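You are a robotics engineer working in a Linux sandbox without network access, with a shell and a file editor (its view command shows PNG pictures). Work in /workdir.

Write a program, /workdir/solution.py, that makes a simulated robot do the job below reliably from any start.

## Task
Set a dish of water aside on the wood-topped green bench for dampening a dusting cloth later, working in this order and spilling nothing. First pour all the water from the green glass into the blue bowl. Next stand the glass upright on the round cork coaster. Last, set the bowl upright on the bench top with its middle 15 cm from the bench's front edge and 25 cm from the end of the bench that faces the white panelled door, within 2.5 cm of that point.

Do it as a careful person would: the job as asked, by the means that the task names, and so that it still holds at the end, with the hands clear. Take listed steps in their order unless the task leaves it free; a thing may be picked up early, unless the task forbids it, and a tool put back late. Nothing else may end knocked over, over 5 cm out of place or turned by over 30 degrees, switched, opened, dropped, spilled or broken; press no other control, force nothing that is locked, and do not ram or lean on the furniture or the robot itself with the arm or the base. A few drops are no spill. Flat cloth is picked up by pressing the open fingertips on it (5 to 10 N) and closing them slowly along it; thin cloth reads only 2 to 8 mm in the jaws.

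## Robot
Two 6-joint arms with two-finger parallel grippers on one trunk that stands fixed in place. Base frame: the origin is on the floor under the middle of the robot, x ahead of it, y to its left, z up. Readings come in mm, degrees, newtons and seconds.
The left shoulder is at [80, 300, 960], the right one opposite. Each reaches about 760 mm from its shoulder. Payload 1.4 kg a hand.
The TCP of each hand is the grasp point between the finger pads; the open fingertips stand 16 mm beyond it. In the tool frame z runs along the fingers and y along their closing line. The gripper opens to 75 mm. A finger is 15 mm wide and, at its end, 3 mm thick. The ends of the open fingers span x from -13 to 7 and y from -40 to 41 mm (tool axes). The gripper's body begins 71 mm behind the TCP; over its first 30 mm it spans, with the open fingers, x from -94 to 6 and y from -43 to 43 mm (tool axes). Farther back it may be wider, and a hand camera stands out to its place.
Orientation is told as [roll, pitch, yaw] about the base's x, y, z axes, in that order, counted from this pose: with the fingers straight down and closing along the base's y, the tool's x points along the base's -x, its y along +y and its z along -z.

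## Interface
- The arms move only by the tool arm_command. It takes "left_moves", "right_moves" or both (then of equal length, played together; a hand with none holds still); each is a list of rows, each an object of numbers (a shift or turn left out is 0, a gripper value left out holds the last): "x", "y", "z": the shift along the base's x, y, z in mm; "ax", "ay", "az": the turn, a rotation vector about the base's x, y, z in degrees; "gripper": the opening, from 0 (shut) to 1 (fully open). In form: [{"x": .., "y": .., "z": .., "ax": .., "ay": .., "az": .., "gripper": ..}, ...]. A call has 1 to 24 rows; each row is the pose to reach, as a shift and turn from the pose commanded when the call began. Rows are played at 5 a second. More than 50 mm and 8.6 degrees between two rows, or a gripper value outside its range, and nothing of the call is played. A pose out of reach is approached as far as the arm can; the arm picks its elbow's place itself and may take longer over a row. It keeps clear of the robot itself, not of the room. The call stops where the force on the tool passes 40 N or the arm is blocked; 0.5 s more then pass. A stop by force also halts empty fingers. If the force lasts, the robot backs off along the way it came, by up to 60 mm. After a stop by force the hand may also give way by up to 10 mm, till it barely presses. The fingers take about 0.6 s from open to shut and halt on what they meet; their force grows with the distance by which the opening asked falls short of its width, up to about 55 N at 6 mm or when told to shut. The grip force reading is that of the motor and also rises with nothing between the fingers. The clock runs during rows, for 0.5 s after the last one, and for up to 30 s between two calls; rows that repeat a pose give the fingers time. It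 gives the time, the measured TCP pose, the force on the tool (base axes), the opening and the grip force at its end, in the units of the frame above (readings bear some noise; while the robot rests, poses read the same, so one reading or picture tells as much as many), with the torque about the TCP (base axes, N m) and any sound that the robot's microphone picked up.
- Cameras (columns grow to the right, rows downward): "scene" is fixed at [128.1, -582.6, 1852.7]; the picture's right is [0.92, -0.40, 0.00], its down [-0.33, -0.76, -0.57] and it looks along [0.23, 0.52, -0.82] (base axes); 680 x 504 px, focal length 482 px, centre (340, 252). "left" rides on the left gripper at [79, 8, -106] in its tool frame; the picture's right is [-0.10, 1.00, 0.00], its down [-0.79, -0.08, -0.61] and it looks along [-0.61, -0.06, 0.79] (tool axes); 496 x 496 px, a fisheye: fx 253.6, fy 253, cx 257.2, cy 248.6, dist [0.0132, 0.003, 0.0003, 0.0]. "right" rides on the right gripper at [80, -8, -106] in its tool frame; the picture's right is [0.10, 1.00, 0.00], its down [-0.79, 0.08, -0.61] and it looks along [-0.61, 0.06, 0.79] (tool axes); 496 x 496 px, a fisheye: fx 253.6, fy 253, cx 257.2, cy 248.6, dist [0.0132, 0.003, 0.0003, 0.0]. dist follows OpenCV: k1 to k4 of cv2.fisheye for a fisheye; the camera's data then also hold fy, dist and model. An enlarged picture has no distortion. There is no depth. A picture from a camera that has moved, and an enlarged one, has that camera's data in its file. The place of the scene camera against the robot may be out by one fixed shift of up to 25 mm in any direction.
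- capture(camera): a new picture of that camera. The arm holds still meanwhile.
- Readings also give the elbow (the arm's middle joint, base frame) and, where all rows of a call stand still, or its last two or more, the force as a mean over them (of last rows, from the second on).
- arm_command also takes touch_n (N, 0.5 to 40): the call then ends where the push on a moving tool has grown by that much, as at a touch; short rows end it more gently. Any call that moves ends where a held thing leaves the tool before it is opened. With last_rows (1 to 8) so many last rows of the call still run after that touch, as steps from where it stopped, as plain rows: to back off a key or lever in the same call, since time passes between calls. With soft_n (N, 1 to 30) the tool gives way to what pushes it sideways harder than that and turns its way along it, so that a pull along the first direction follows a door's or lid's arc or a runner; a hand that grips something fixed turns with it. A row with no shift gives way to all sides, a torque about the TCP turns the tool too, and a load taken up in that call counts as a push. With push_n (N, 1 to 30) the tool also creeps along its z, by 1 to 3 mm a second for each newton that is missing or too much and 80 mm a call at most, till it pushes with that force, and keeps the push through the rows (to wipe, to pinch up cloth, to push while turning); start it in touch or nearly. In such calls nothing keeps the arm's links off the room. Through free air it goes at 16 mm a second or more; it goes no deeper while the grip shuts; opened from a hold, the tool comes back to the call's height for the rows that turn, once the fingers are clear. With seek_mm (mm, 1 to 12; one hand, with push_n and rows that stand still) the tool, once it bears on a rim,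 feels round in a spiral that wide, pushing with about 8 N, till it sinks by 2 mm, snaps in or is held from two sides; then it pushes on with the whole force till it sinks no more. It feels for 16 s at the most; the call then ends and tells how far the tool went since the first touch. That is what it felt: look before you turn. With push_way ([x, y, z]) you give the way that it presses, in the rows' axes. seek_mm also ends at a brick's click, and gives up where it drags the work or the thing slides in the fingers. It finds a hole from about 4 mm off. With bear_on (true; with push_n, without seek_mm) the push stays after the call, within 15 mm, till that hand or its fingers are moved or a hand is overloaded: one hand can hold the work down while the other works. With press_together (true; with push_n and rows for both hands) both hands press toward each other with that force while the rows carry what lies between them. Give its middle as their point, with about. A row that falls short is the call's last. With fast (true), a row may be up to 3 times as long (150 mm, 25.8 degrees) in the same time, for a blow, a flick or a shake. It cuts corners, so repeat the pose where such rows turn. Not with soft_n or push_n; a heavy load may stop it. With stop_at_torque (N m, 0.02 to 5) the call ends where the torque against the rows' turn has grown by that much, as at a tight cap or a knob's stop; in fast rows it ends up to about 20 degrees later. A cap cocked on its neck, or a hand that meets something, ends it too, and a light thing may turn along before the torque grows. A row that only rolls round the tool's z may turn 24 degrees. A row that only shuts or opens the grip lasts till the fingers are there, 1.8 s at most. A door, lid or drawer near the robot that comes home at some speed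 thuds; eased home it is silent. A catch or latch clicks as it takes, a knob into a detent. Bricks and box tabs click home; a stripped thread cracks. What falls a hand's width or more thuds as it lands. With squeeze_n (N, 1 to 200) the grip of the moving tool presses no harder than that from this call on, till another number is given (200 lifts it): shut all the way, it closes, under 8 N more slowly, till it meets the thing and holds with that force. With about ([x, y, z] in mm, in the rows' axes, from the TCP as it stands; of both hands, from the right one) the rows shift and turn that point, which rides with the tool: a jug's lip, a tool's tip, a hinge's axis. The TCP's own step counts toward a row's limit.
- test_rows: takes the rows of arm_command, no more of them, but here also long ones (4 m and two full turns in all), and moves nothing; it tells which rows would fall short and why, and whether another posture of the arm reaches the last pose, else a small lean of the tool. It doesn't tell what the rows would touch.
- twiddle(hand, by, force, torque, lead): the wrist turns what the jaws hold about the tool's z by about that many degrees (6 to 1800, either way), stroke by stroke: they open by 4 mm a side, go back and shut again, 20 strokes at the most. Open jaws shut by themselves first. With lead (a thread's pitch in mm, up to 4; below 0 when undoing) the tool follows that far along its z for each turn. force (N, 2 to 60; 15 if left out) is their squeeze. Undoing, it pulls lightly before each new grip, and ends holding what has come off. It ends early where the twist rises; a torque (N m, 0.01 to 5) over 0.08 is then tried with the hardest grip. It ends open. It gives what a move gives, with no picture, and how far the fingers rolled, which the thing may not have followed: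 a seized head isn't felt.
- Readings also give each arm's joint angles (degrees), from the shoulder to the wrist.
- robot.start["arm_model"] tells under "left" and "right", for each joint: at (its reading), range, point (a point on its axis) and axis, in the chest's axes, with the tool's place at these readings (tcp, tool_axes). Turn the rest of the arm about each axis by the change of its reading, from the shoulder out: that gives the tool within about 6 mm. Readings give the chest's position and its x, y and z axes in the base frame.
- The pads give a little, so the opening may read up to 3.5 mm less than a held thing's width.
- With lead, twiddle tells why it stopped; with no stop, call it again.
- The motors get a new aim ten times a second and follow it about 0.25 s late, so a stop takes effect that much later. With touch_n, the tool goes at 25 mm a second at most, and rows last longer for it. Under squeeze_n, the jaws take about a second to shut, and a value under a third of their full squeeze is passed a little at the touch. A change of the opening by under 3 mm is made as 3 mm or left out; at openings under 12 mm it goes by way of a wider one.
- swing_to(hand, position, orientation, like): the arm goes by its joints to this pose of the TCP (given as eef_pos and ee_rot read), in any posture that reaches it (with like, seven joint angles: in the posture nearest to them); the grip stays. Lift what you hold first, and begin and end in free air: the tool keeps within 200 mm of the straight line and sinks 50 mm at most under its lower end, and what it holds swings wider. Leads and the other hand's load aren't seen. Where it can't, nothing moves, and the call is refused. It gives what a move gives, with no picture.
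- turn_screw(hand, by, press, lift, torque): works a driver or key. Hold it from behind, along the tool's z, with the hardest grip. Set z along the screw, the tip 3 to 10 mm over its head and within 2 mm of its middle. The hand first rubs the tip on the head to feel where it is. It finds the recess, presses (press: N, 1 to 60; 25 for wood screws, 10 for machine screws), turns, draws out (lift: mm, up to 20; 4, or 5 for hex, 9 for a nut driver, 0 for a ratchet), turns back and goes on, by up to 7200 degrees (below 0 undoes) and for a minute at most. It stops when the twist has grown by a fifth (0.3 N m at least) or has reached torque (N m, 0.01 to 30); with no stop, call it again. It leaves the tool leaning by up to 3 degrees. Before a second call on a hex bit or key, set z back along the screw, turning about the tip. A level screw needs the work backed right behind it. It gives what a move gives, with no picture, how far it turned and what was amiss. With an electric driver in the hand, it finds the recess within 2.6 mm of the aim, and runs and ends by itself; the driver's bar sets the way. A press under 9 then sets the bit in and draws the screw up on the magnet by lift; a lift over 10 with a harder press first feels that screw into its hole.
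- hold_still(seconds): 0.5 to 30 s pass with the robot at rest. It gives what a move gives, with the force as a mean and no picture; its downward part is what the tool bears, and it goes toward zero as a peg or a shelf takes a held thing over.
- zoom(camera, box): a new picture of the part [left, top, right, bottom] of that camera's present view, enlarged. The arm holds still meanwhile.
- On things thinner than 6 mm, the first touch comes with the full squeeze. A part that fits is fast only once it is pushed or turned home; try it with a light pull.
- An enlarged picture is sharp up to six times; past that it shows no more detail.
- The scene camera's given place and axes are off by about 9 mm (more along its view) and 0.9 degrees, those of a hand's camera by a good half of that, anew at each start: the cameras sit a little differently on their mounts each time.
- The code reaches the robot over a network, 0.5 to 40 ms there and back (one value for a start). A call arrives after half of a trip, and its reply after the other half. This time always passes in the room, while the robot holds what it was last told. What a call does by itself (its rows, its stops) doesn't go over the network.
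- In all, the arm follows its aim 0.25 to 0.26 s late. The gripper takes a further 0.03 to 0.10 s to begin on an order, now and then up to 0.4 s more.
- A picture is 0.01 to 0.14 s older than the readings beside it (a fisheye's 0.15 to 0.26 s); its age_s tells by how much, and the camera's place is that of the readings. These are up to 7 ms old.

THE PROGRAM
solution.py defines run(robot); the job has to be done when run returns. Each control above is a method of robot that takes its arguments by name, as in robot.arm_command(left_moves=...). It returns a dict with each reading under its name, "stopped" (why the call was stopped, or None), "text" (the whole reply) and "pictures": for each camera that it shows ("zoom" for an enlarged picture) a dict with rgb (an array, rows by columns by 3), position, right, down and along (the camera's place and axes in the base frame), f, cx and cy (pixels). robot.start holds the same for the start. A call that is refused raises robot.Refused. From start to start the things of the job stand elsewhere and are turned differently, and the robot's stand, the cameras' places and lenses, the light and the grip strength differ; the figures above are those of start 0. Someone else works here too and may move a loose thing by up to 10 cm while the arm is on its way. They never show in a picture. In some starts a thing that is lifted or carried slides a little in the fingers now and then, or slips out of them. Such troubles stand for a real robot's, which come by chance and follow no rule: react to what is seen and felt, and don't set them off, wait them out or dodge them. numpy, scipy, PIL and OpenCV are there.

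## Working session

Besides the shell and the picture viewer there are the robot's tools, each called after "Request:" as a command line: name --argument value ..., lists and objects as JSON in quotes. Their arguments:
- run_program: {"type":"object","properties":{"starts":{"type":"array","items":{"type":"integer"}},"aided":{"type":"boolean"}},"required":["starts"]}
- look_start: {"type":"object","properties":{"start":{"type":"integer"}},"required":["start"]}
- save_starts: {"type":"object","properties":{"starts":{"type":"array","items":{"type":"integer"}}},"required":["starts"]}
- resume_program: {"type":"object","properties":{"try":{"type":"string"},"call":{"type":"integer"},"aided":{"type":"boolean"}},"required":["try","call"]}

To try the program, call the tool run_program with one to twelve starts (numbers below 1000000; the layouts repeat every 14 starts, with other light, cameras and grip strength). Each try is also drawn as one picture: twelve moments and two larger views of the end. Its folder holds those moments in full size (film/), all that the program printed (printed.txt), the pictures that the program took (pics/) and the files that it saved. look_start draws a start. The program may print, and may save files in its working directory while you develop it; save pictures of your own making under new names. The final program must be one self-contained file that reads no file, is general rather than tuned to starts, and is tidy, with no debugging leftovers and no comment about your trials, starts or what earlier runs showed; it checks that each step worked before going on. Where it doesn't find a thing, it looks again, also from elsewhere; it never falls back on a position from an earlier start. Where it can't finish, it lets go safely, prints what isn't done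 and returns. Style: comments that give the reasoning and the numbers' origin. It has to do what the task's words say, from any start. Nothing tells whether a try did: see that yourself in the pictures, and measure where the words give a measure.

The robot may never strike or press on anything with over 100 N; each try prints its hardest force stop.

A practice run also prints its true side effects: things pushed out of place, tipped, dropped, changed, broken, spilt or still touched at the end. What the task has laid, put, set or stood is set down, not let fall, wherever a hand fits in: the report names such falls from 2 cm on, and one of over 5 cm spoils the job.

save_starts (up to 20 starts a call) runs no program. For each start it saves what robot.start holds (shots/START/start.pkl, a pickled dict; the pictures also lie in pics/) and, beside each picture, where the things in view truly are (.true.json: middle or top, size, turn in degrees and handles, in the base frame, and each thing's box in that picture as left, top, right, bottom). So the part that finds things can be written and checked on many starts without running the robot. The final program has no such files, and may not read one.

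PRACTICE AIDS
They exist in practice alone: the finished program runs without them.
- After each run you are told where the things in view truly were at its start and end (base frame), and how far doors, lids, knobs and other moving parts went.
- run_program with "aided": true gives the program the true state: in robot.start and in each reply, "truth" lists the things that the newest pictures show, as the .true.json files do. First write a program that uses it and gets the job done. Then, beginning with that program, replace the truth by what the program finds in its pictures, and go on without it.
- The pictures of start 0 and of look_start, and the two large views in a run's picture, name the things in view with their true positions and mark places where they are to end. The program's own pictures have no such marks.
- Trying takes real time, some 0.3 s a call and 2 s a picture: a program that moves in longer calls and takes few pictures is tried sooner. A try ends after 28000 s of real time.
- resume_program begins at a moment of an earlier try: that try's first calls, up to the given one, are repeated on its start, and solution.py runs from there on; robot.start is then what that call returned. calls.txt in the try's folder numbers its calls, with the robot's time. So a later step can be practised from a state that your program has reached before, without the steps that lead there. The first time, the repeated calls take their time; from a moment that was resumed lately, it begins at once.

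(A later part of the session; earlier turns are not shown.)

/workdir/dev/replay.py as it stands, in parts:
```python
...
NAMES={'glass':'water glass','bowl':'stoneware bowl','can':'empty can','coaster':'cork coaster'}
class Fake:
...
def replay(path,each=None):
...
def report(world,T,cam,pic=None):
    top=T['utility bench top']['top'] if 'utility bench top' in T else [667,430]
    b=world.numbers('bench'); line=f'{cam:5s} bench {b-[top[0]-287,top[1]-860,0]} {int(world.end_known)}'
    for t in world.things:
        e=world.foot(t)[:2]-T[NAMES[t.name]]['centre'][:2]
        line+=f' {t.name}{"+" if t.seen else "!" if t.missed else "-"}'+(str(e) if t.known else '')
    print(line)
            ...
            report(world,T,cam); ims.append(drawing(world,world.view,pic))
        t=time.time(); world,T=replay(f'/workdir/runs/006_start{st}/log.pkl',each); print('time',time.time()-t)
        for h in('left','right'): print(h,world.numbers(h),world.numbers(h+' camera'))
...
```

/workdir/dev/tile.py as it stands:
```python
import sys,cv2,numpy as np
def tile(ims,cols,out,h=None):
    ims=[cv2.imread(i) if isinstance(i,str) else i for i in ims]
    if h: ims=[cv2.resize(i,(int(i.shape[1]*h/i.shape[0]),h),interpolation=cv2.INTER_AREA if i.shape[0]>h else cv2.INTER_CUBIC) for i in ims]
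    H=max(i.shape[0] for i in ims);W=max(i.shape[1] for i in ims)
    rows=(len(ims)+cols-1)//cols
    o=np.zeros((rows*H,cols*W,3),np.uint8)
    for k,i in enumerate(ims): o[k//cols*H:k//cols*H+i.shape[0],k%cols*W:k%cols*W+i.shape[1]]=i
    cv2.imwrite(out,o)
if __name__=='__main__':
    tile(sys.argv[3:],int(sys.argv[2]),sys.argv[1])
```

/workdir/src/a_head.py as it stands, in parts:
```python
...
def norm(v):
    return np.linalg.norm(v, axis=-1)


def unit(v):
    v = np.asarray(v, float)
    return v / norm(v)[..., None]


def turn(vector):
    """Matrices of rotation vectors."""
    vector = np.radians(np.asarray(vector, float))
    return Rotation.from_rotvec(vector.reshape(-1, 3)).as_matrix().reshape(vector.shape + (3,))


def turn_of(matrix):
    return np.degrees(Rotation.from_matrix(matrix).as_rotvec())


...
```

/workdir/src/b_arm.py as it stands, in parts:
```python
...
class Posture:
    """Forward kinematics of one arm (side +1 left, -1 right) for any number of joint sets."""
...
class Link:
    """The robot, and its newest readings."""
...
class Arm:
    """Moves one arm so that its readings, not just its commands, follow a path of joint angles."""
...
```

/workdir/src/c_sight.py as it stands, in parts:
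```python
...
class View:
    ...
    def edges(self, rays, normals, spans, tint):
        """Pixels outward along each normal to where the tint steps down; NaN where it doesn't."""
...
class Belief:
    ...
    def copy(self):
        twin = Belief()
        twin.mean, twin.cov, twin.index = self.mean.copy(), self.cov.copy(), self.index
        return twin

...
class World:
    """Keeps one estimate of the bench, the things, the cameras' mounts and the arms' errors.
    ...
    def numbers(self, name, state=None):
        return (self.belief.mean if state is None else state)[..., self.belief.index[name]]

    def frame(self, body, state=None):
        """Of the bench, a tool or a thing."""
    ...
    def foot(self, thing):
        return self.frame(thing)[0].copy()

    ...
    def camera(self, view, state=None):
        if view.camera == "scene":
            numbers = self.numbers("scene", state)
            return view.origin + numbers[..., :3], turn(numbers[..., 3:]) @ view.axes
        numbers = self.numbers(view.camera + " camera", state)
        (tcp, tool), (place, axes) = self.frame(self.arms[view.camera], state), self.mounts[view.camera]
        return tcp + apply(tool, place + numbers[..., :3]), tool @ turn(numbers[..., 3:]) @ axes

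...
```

View /workdir/tmp/a.png

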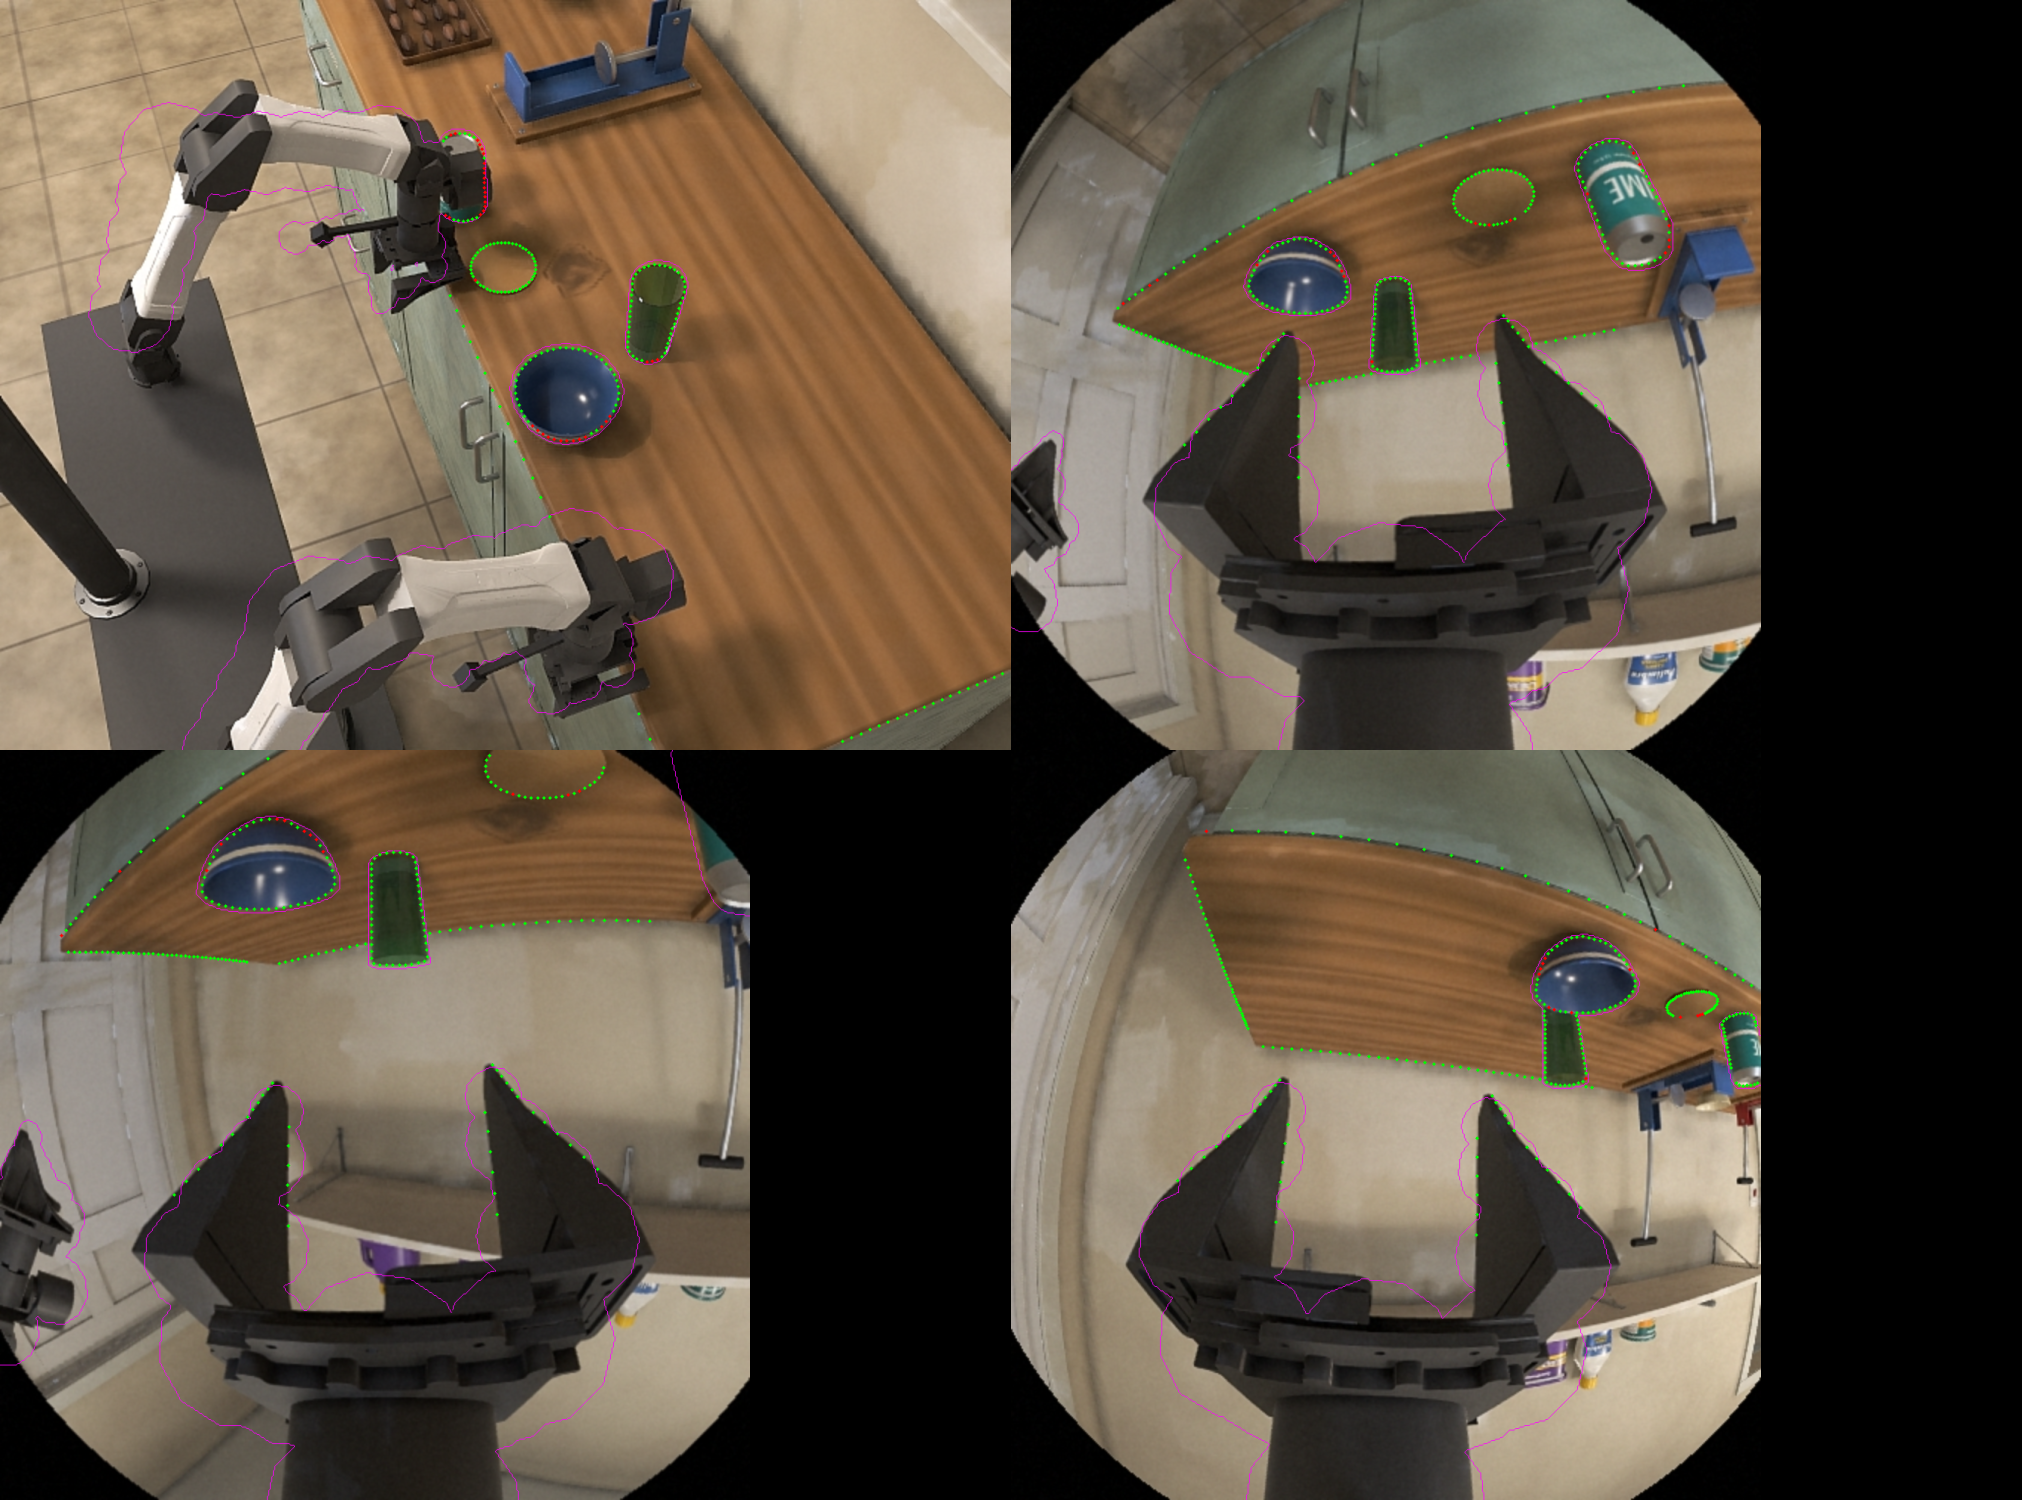

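```bash
cd /workdir/dev; cat > r2.py <<'EOF'
from replay import *
import sys
for st in sys.argv[1:]:
    flags=[]; worst={}; scores={}
    def each(world,T,cam,pic):
        flags.append(''.join('+' if t.seen else '!' if t.missed else '-' for t in world.things))
        E={t.name:world.foot(t)[:2]-T[NAMES[t.name]]['centre'][:2] for t in world.things if t.known}
        m=np.median(list(E.values()),0)
        for n,e in E.items(): worst.setdefault(n,[]).append(norm(e-m))
    world,T=replay(f'/workdir/runs/006_start{st}/log.pkl',each)
    print(st,' '.join(flags)); print('   worst',{n:(round(max(w),1),round(w[-1],1)) for n,w in worst.items()}.__repr__().replace('np.float64',''))
    top=T['utility bench top']['top']; m=np.mean([world.foot(t)[:2]-T[NAMES[t.name]]['centre'][:2] for t in world.things],0)
    print('   gauge',m,'bench',world.numbers('bench')-[top[0]-287+m[0],top[1]-860+m[1],0],'L',world.numbers('left'),'R',world.numbers('right'))
EOF
export OMP_NUM_THREADS=1 OPENBLAS_NUM_THREADS=1; (python r2.py 1 2 3 4 5 6 > ../tmp/o1.txt 2>&1 & python r2.py 7 8 9 10 12 13 > ../tmp/o2.txt 2>&1; wait); cat ../tmp/o1.txt ../tmp/o2.txt
```

```text
1 ++++ ++++ ++++ ++++ ++++ ++-+ ++-- +-++ ++++ ++++ ++-+ ++++ ++++ ++++
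   worst {'glass': ((0.3), (0.1)), 'bowl': ((1.4), (0.4)), 'can': ((4.6), (1.3)), 'coaster': ((1.2), (0.8))}
   gauge [-1.4 -4.3] bench [-4.3 -1.3  0. ] L [ 0.   0.2  0.6  5.8  0.2 -0.8 20.5 -3.  -1.3] R [ -0.1   0.5  -0.1  -2.   -0.2   1.3 -11.8  -4.2   6. ]
2 ++++ -+++ ++++ --++ ++-+ ++-+ -+-- --++ ++++ ++-+ -+-+ ++++ ++++ ++-+
   worst {'glass': ((1.7), (0.5)), 'bowl': ((1.0), (0.6)), 'can': ((1.1), (0.8)), 'coaster': ((4.2), (0.2))}
   gauge [-0.9  2.1] bench [-3.4  0.8  0. ] L [-1.  -0.1  0.6  0.6  3.2  2.   1.4 -0.1  2.7] R [-0.3  0.4  0.1  2.7  0.7 -1.8  6.1  2.9  1.5]
3 ++++ ++++ ++-+ ++++ -+-+ -+-+ -+-- +-++ ++-+ -+-+ -+-+ ++-+ ++-+ -+-+
   worst {'glass': ((3.6), (1.0)), 'bowl': ((3.2), (1.3)), 'can': ((64.8), (2.4)), 'coaster': ((4.0), (1.2))}
   gauge [-9.4 -8.8] bench [-2.4  5.   0.1] L [-0.  -0.5  0.4  3.1 -1.7 -2.9  3.5 -1.4 -4.4] R [ 0.3 -0.2  0.  -0.  -2.  -2.  -8.6  0.5  0.6]
4 ++++ ++++ ++++ +++- ++++ ++++ -+-- +-++ ++++ ++++ ++++ ++++ ++++ ++++
   worst {'glass': ((0.8), (0.5)), 'bowl': ((2.0), (1.3)), 'can': ((2.9), (1.2)), 'coaster': ((2.2), (2.2))}
   gauge [ 0.7 -1.7] bench [-4.9 -1.2  0.1] L [ 0.5  0.2  0.1  2.5 -1.3 -0.2  8.2 -1.1 -0.5] R [-0.8  0.5 -0.1  1.9  2.1 -3.3  5.3  0.6  3.8]
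5 ++++ +-++ ++++ +-++ ++-+ ++-- -+-- ---+ ++++ ++-+ ++-- ++++ ++++ ++-+
   worst {'glass': ((0.7), (0.1)), 'bowl': ((2.2), (1.1)), 'can': ((2.3), (0.7)), 'coaster': ((1.4), (1.4))}
   gauge [ 0.3 -1. ] bench [-0.7 -0.2  0.2] L [-0.2 -0.1  0.3  1.1  1.8  0.3  3.4 -3.9  0.2] R [ 0.4  0.4 -0.1  1.9 -1.4 -4.9  6.   2.7  2.1]
6 ++++ ++++ ++++ +-++ ++-+ ++-+ ++-- ---+ ++++ ++-+ ++-- ++++ ++++ ++-+
   worst {'glass': ((0.7), (0.2)), 'bowl': ((2.7), (1.3)), 'can': ((3.9), (0.6)), 'coaster': ((1.1), (1.1))}
   gauge [-3.6 -0.9] bench [-0.8  1.8  0.1] L [ 1.4  0.1  0.4  3.7 -1.9  1.6  8.  -5.3 -1.8] R [ 0.   0.1  0.   0.7 -0.3  3.1 -0.8 -2.4  0. ]
7 ++-+ ++-+ ++++ +-++ ++-+ ++-+ -+-- +-+- ++++ ++-+ -+-+ ++++ ++++ ++-+
   worst {'glass': ((1.8), (1.5)), 'bowl': ((3.5), (0.9)), 'coaster': ((3.3), (2.2)), 'can': ((60.0), (1.6))}
   gauge [4.4 0.4] bench [-0.1  2.3  0.2] L [ 0.4 -0.   0.3  2.2  0.3 -1.1 10.4 -0.4 -0.5] R [-0.1  0.3  0.1  0.6  0.3  0.7  4.8  3.   0.7]
8 ++++ ++++ ++-+ ++++ ++-- -+-- -+-- +-++ ++-+ ++-+ -+-- ++++ ++++ ++-+
   worst {'glass': ((0.7), (0.6)), 'bowl': ((3.6), (0.6)), 'can': ((1.3), (1.1)), 'coaster': ((74.1), (2.2))}
   gauge [ 1.7 -4.3] bench [-4.5  2.7 -0.1] L [ 0.1 -0.1  0.2  1.4 -0.2 -1.8  4.3 -0.  -0.4] R [-0.8  0.5  0.4  4.1  0.6  2.5 13.1 -3.3  1.4]
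9 ++++ ++++ ++-+ ++++ ++-+ ++-- ---- +-++ ++-+ ++-+ -+-+ ++++ ++++ ++-+
   worst {'glass': ((0.9), (0.5)), 'bowl': ((3.0), (0.4)), 'can': ((2.7), (1.2)), 'coaster': ((101.0), (0.4))}
   gauge [ 0.8 -2.4] bench [-2.   1.5  0.2] L [ 0.  -0.4  0.3 -1.1  0.1 -1.9 -3.7 -1.7  0.5] R [-0.3  0.4 -0.1 -1.7 -0.1  1.3 -7.   0.2  3.2]
10 ++-+ ++-+ ++++ ++++ ++-+ ++-- ---- +-++ ++++ ++-+ -+-+ ++-+ ++++ ++-+
   worst {'glass': ((4.8), (1.6)), 'bowl': ((3.0), (1.4)), 'coaster': ((4.2), (3.4)), 'can': ((0.6), (0.4))}
   gauge [-9.2  2.7] bench [5.4 0.3 0.6] L [ 0.6 -0.5  0.4 -0.5  0.1 -0.5 -9.7 -2.2 -1.2] R [ 0.4  0.3  0.2  2.4  0.1 -3.2  4.7  3.2  0.8]
12 ++-+ ++-+ ++++ ++++ ++++ ++-+ -+-- +-++ ++++ ++++ -+-+ ++-+ ++++ ++++
   worst {'glass': ((2.4), (1.7)), 'bowl': ((6.0), (0.9)), 'coaster': ((4.5), (3.6)), 'can': ((4.5), (1.8))}
   gauge [1.2 0.8] bench [-0.5  2.7  0.3] L [ 0.1 -0.5  0.4  2.6  0.9 -4.4 11.8 -2.2 -3.2] R [ 0.5  0.6 -0.1 -0.3 -1.9 -3.2  0.3  8.   2.9]
13 ++-+ +-++ ++-+ ++++ -+-+ -+-+ -+-- --++ ++-+ -+-+ -+-+ ++-+ ++++ -+-+
   worst {'glass': ((59.1), (0.6)), 'bowl': ((3.9), (1.5)), 'coaster': ((2.2), (1.5)), 'can': ((3.3), (1.9))}
   gauge [-8.4 -7.7] bench [-3.1  4.8 -0. ] L [-0.4 -0.4 -0.   0.7  0.7 -3.6 -6.8 -4.2 -2. ] R [ 0.1  0.4  0.2  3.1 -1.6 -1.5 -0.4  1.9 -0.8]
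```

```bash
cd /workdir/dev; cat > gather.py <<'EOF'
from replay import *
import sys
for st in sys.argv[1:]:
    views=[]
    def each(world,T,cam,pic):
        v=world.view; o,A=world.camera(v); E=[]
        for body,rays,normals,off,pts in world.edges.values():
            if isinstance(body,Arm) or not len(off): continue
            name=body if body=='bench' else body.name
            t=(off/v.focus[0])[:,None]
            E.append((name,pts,normals*np.cos(t)-rays*np.sin(t),world.frame(body)[0].copy()))
        q=world.arms[cam].q if cam!='scene' else None
        views.append(dict(cam=cam,o=o,A=A,f=v.focus[0],E=E,q=q,o0=v.origin,A0=v.axes))
    world,T=replay(f'/workdir/runs/006_start{st}/log.pkl',each)
    pickle.dump((views,T,{h:world.numbers(h+' camera') for h in world.arms},world.mounts),open(f'../tmp/g{st}.pkl','wb'))
EOF
export OMP_NUM_THREADS=1 OPENBLAS_NUM_THREADS=1; (python gather.py 1 2 3 4 5 6 & python gather.py 7 8 9 10 12 13; wait)
cat > cal2.py <<'EOF'
from replay import *
np.set_printoptions(precision=2,suppress=True,linewidth=200)
log=pickle.load(open('../runs/006_start1/log.pkl','rb')); link=Link(Fake(log)); W=World(link,[Arm(link,'left'),Arm(link,'right')])
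R={t.name:t.rings for t in W.things}
labels=['front','end','depth','slab','endslab','backz']+[f'{n} {k}{i}' for n in R for i in range(len(R[n])) for k in 'rz']+['px '+n for n in ['bench']+list(R)]
ix={l:i for i,l in enumerate(labels)}; NS=len(labels)
data=[pickle.load(open(f'../tmp/g{st}.pkl','rb')) for st in (1,2,3,4,5,6,7,8,9,10,12,13)]
sets=[]
for views,T,mc,mounts in data:
    top=T['utility bench top']['top']; n0=15*2+6+8; N=n0+6*len(views); rows=[];rs=[];sc=[];Ss=[];tags=[]
    tr={n:np.r_[T[NAMES[n]]['centre'][:2],900] for n in R}; tr['bench']=np.array([top[0]-287,top[1]-860,900.])
    sig=np.r_[[1,1,1,3,3,3,15,10,10,.7,.7,.7,.2,.2,.2]*2,15,15,15,1,1,1,[.3]*8,np.concatenate([[.05]*3+[.005]*3 if v['cam']=='scene' else [.7]*3+[.12]*3 for v in views])]
    z0=np.zeros(N); z0[9:15]=mc['left']; z0[24:30]=mc['right']
    def campose(v,k,z):
        e=z[n0+6*k:n0+6*k+6]
        if v['cam']=='scene': o,A=v['o0']+z[30:33],turn(z[33:36])@v['A0']
        else:
            side=1 if v['cam']=='left' else -1; y=z[:15] if side==1 else z[15:30]; P=Posture(side,v['q']+y[:6],y[6:9]); pl,ax=mounts[v['cam']]
            o,A=P.tcp+P.axes@(pl+y[9:12]),P.axes@turn(y[12:15])@ax
        return o+e[:3],turn(e[3:])@A
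    gauge=np.median([[E[3]-tr[E[0]] for E in v['E'] if E[0]!='bench'][0] for v in views[-5:]],0)
    # linearise about a state that reproduces the fitted camera poses
    z=z0.copy()
    def cams(z): return [campose(v,k,z) for k,v in enumerate(views)]
    def target(v):
        d=[E[3]-tr[E[0]] for E in v['E'] if E[0]!='bench' and norm(E[3]-tr[E[0]])<40]; return v['o']-(np.median(d,0) if d else gauge)*[1,1,0]
    def f(z): return np.concatenate([np.r_[o-target(v),turn_of(A@v['A'].T)] for (o,A),v in zip(cams(z),views)])
    for it in range(2):
        r=f(z); M=np.zeros((len(r),N))
        for j in range(36): e=z.copy(); e[j]+=1e-3; M[:,j]=(f(e)-r)/1e-3
        M[:,n0:]=np.eye(len(r)); w=np.tile([3,3,3,30,30,30.],len(views))
        z=z-np.linalg.lstsq(np.vstack([M*w[:,None],np.diag(1/sig)]),np.r_[r*w,(z-z0)/sig],rcond=None)[0]
    for k,(v,(o,A)) in enumerate(zip(views,cams(z))):
        for name,pts,nrm,foot in v['E']:
            if norm((foot-tr[name])[:2])>45: continue
            Nw=nrm@A.T; d=tr[name]+pts-o; dist=norm(d); g=Nw*(v['f']/dist)[:,None]
            r=np.sum(g*d,1); Jc=np.c_[-g,np.radians(np.cross(g,d))]; J=Jc@M[6*k:6*k+6]; S=np.zeros((len(r),NS))
            if name=='bench':
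                S[:,0]=g[:,0]; S[:,1]=g[:,1]; back=pts[:,0]>BENCH_DEPTH-1; S[:,2]=g[:,0]*back; S[:,3]=-g[:,2]*(pts[:,2]<-1)*(pts[:,0]<1); S[:,4]=-g[:,2]*(pts[:,2]<-1)*(pts[:,0]>1); S[:,5]=g[:,2]*back
                name2='back' if back.any() else 'front' if pts[0,0]<1 else 'end'
            else:
                j=36+2*list(R).index(name); J[:,j:j+2]=g[:,:2]; rad=unit(pts*[1,1,0]); name2=name
                for i in range(len(R[name])):
                    w=np.interp(pts[:,2],R[name][:,1],np.eye(len(R[name]))[i]); S[:,ix[f'{name} r{i}']]=w*np.sum(g*rad,1); S[:,ix[f'{name} z{i}']]=w*g[:,2]
            S[:,ix['px '+name]]=1
            rows.append(J); rs.append(r); Ss.append(S); sc.append(np.hypot(.4,.3*v['f']/dist)); tags+= [(name2,v['cam']=='scene')]*len(r)
    sets.append([np.vstack(rows),np.vstack(Ss),np.concatenate(rs),np.concatenate(sc),sig,z-z0,np.zeros(N),tags])
def solve(fixed):
    ssig=np.array([1e-3 if any(l.startswith(f) for f in fixed) else 8 if i<6 else .5 if l.startswith('px') else 3 for i,l in enumerate(labels)])
    for l in labels:
        if l.startswith('bowl z') and l!='bowl z6': ssig[ix[l]]=1e-3
    s=np.zeros(NS)
    for it in range(12):
        H=np.diag(1/ssig**2); b=np.zeros(NS); keep=[]
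        for st in sets:
            J,S,r,sc,sig,dz,x,tags=st; e=r+J@x+S@s; c=sc*max(1,6-it); w=.2/c**2/(1+(e/c)**2/2)**2
            A=J.T@(J*w[:,None])+np.diag(1/sig**2); B=J.T@(S*w[:,None]); a=J.T@(w*r)+dz/sig**2; Ai=np.linalg.inv(A)
            H+=S.T@(S*w[:,None])-B.T@Ai@B; b+=S.T@(w*r)-B.T@Ai@a; keep.append((Ai,B,a))
        s=-np.linalg.solve(H,b)
        for st,(Ai,B,a) in zip(sets,keep): st[6]=-Ai@(a+B@s)
    sd=np.sqrt(np.diag(np.linalg.inv(H)))
    print('fixed',fixed); print('  '.join(f'{l} {s[i]:.2f}±{sd[i]:.2f}' for i,l in enumerate(labels) if ssig[i]>.01))
    E={}
    for J,S,r,sc,sig,dz,x,tags in sets:
        for t,e in zip(tags,r+J@x+S@s): E.setdefault(t,[]).append(e)
    print({t:(round(float(np.median(e)),2),round(float(np.median(np.abs(e))),2)) for t,e in E.items()})
    Z=np.array([st[5][:36]+st[6][:36] for st in sets]); Zh=np.r_[Z[:,:9],Z[:,15:24]]; print('arm mean',Zh.mean(0),'sd',Zh.std(0)); print('scene',Z[:,30:].mean(0),Z[:,30:].std(0))
    V=np.concatenate([(st[5]+st[6])[44:].reshape(-1,6)[2:] for st in sets]); print('view noise',V.std(0))
    return Z
solve(['px','backz']); Z=solve([]); print(Z[:,:9]); print(Z[:,15:24])
EOF
python cal2.py
```

```text
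fixed ['px', 'backz']
front -2.16±0.15  end 0.49±0.39  depth -1.60±0.63  slab 3.62±0.41  endslab 2.67±4.38  glass r0 -0.18±0.09  glass z0 0.33±0.29  glass r1 -0.46±0.07  glass z1 1.84±0.25  bowl r0 -1.08±0.35  bowl r1 1.76±0.37  bowl r2 2.47±0.18  bowl r3 1.37±0.26  bowl r4 -0.78±0.19  bowl r5 -0.72±0.18  bowl r6 0.35±0.07  bowl z6 0.27±0.22  can r0 -1.46±0.11  can z0 2.21±0.33  can r1 -0.30±0.12  can z1 2.30±0.81  can r2 -0.27±0.25  can z2 2.47±0.38  coaster r0 0.40±0.05  coaster z0 0.87±0.24
{('front', True): (-0.04, 0.25), ('end', True): (-0.01, 0.09), ('glass', True): (-0.12, 0.4), ('bowl', True): (0.0, 0.2), ('can', True): (-0.03, 0.32), ('coaster', True): (-0.05, 0.17), ('front', False): (-0.03, 0.32), ('end', False): (0.01, 0.14), ('back', False): (-0.0, 0.25), ('glass', False): (0.09, 0.35), ('bowl', False): (0.02, 0.25), ('can', False): (0.02, 0.31), ('coaster', False): (0.08, 0.38)}
arm mean [-0.14  0.23  0.54  1.29 -0.15 -0.98  3.22  1.97  3.56] sd [0.47 0.35 0.23 1.95 1.34 2.18 7.8  2.8  1.91]
scene [-3.94  4.57 -6.18  0.14 -0.11 -0.12] [13.62 12.29  9.26  0.4   0.43  0.61]
view noise [0.19 0.32 0.28 0.09 0.08 0.08]
fixed []
front -2.86±0.21  end 0.57±0.42  depth 0.56±1.54  slab 4.97±0.45  endslab 2.45±4.39  backz -0.70±0.70  glass r0 1.64±0.15  glass z0 -1.50±0.33  glass r1 0.86±0.12  glass z1 1.65±0.29  bowl r0 1.26±0.45  bowl r1 4.00±0.44  bowl r2 4.14±0.26  bowl r3 2.48±0.31  bowl r4 0.17±0.24  bowl r5 0.35±0.24  bowl r6 0.97±0.14  bowl z6 -0.16±0.28  can r0 -1.43±0.18  can z0 1.06±0.37  can r1 -0.30±0.19  can z1 1.25±0.81  can r2 -0.31±0.26  can z2 1.37±0.42  coaster r0 1.50±0.11  coaster z0 -0.75±0.29  px bench -0.40±0.08  px glass -0.93±0.06  px bowl -0.45±0.08  px can 0.02±0.08  px coaster -0.49±0.04
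{('front', True): (-0.04, 0.25), ('end', True): (-0.0, 0.09), ('glass', True): (-0.12, 0.34), ('bowl', True): (-0.03, 0.23), ('can', True): (-0.04, 0.31), ('coaster', True): (-0.03, 0.16), ('front', False): (-0.03, 0.31), ('end', False): (0.0, 0.15), ('back', False): (-0.01, 0.25), ('glass', False): (0.03, 0.3), ('bowl', False): (0.01, 0.23), ('can', False): (0.03, 0.31), ('coaster', False): (-0.03, 0.33)}
arm mean [-0.13  0.24  0.53  1.32 -0.13 -0.99  3.47  1.9   2.81] sd [0.47 0.31 0.2  1.94 1.34 2.18 7.6  2.9  1.81]
scene [-3.3   4.91 -6.81  0.14 -0.06 -0.11] [13.69 12.43  9.27  0.4   0.42  0.61]
view noise [0.18 0.31 0.29 0.09 0.08 0.08]
[[ 0.03  0.52  0.8   5.67  0.19 -0.64 21.82  0.39  1.11]
 [-1.13  0.01  0.97  0.57  3.21  1.96  3.85 -2.52  4.7 ]
 [ 0.1  -0.31  0.76  2.87 -1.82 -2.92 10.9   7.62 -0.32]
 [ 0.52  0.3   0.21  2.62 -1.56 -0.01  9.11  0.85 -0.01]
 [-0.25  0.    0.5   1.26  1.83  0.45  4.03 -2.93  2.22]
 [ 1.14  0.21  0.46  3.95 -1.93  1.44 13.46 -2.67  0.18]
 [-0.03  0.1   0.27  2.58  0.3  -1.21  7.86  1.9   0.9 ]
 [ 0.11 -0.    0.68  1.14 -0.29 -1.83  3.    2.52  2.76]
 [-0.01 -0.08  0.61 -1.36 -0.1  -1.77 -5.66  1.33  3.35]
 [ 0.03 -0.24  0.8  -0.63  0.18 -0.47 -2.22 -0.37  3.4 ]
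 [-0.05 -0.29  0.51  2.47  0.86 -4.46  9.04  0.89 -0.06]
 [-0.35 -0.13  0.4   0.34  0.5  -3.67 -0.11  4.    2.15]]
[[ -0.13   0.58   0.37  -2.44  -0.23   1.28 -11.21   0.06   5.57]
 [ -0.46   0.44   0.44   2.53   0.62  -1.87   6.62   2.01   2.94]
 [  0.28  -0.01   0.5   -0.2   -2.01  -1.82  -2.39   5.22   3.98]
 [ -0.92   0.56   0.53   1.56   2.15  -3.21   4.04   2.5    4.95]
 [  0.05   0.61   0.38   1.62  -1.55  -4.86   3.18   6.31   3.82]
 [ -0.12   0.28   0.2    0.59  -0.52   3.14   1.29  -0.64   2.22]
 [ -0.54   0.44   0.45   0.43   0.37   0.67  -1.48   2.     3.92]
 [ -0.9    0.48   0.91   3.89   0.55   2.4   12.65  -1.42   2.92]
 [ -0.42   0.51   0.5   -2.13  -0.19   1.24 -10.88   2.39   5.1 ]
 [ -0.3    0.33   0.54   2.2    0.05  -3.15   5.87   4.14   2.47]
 [  0.15   0.76   0.34  -0.65  -1.93  -3.06  -5.91   6.2    6.34]
 [  0.09   0.6    0.59   2.84  -1.71  -1.29   6.39   5.86   2.7 ]]
```

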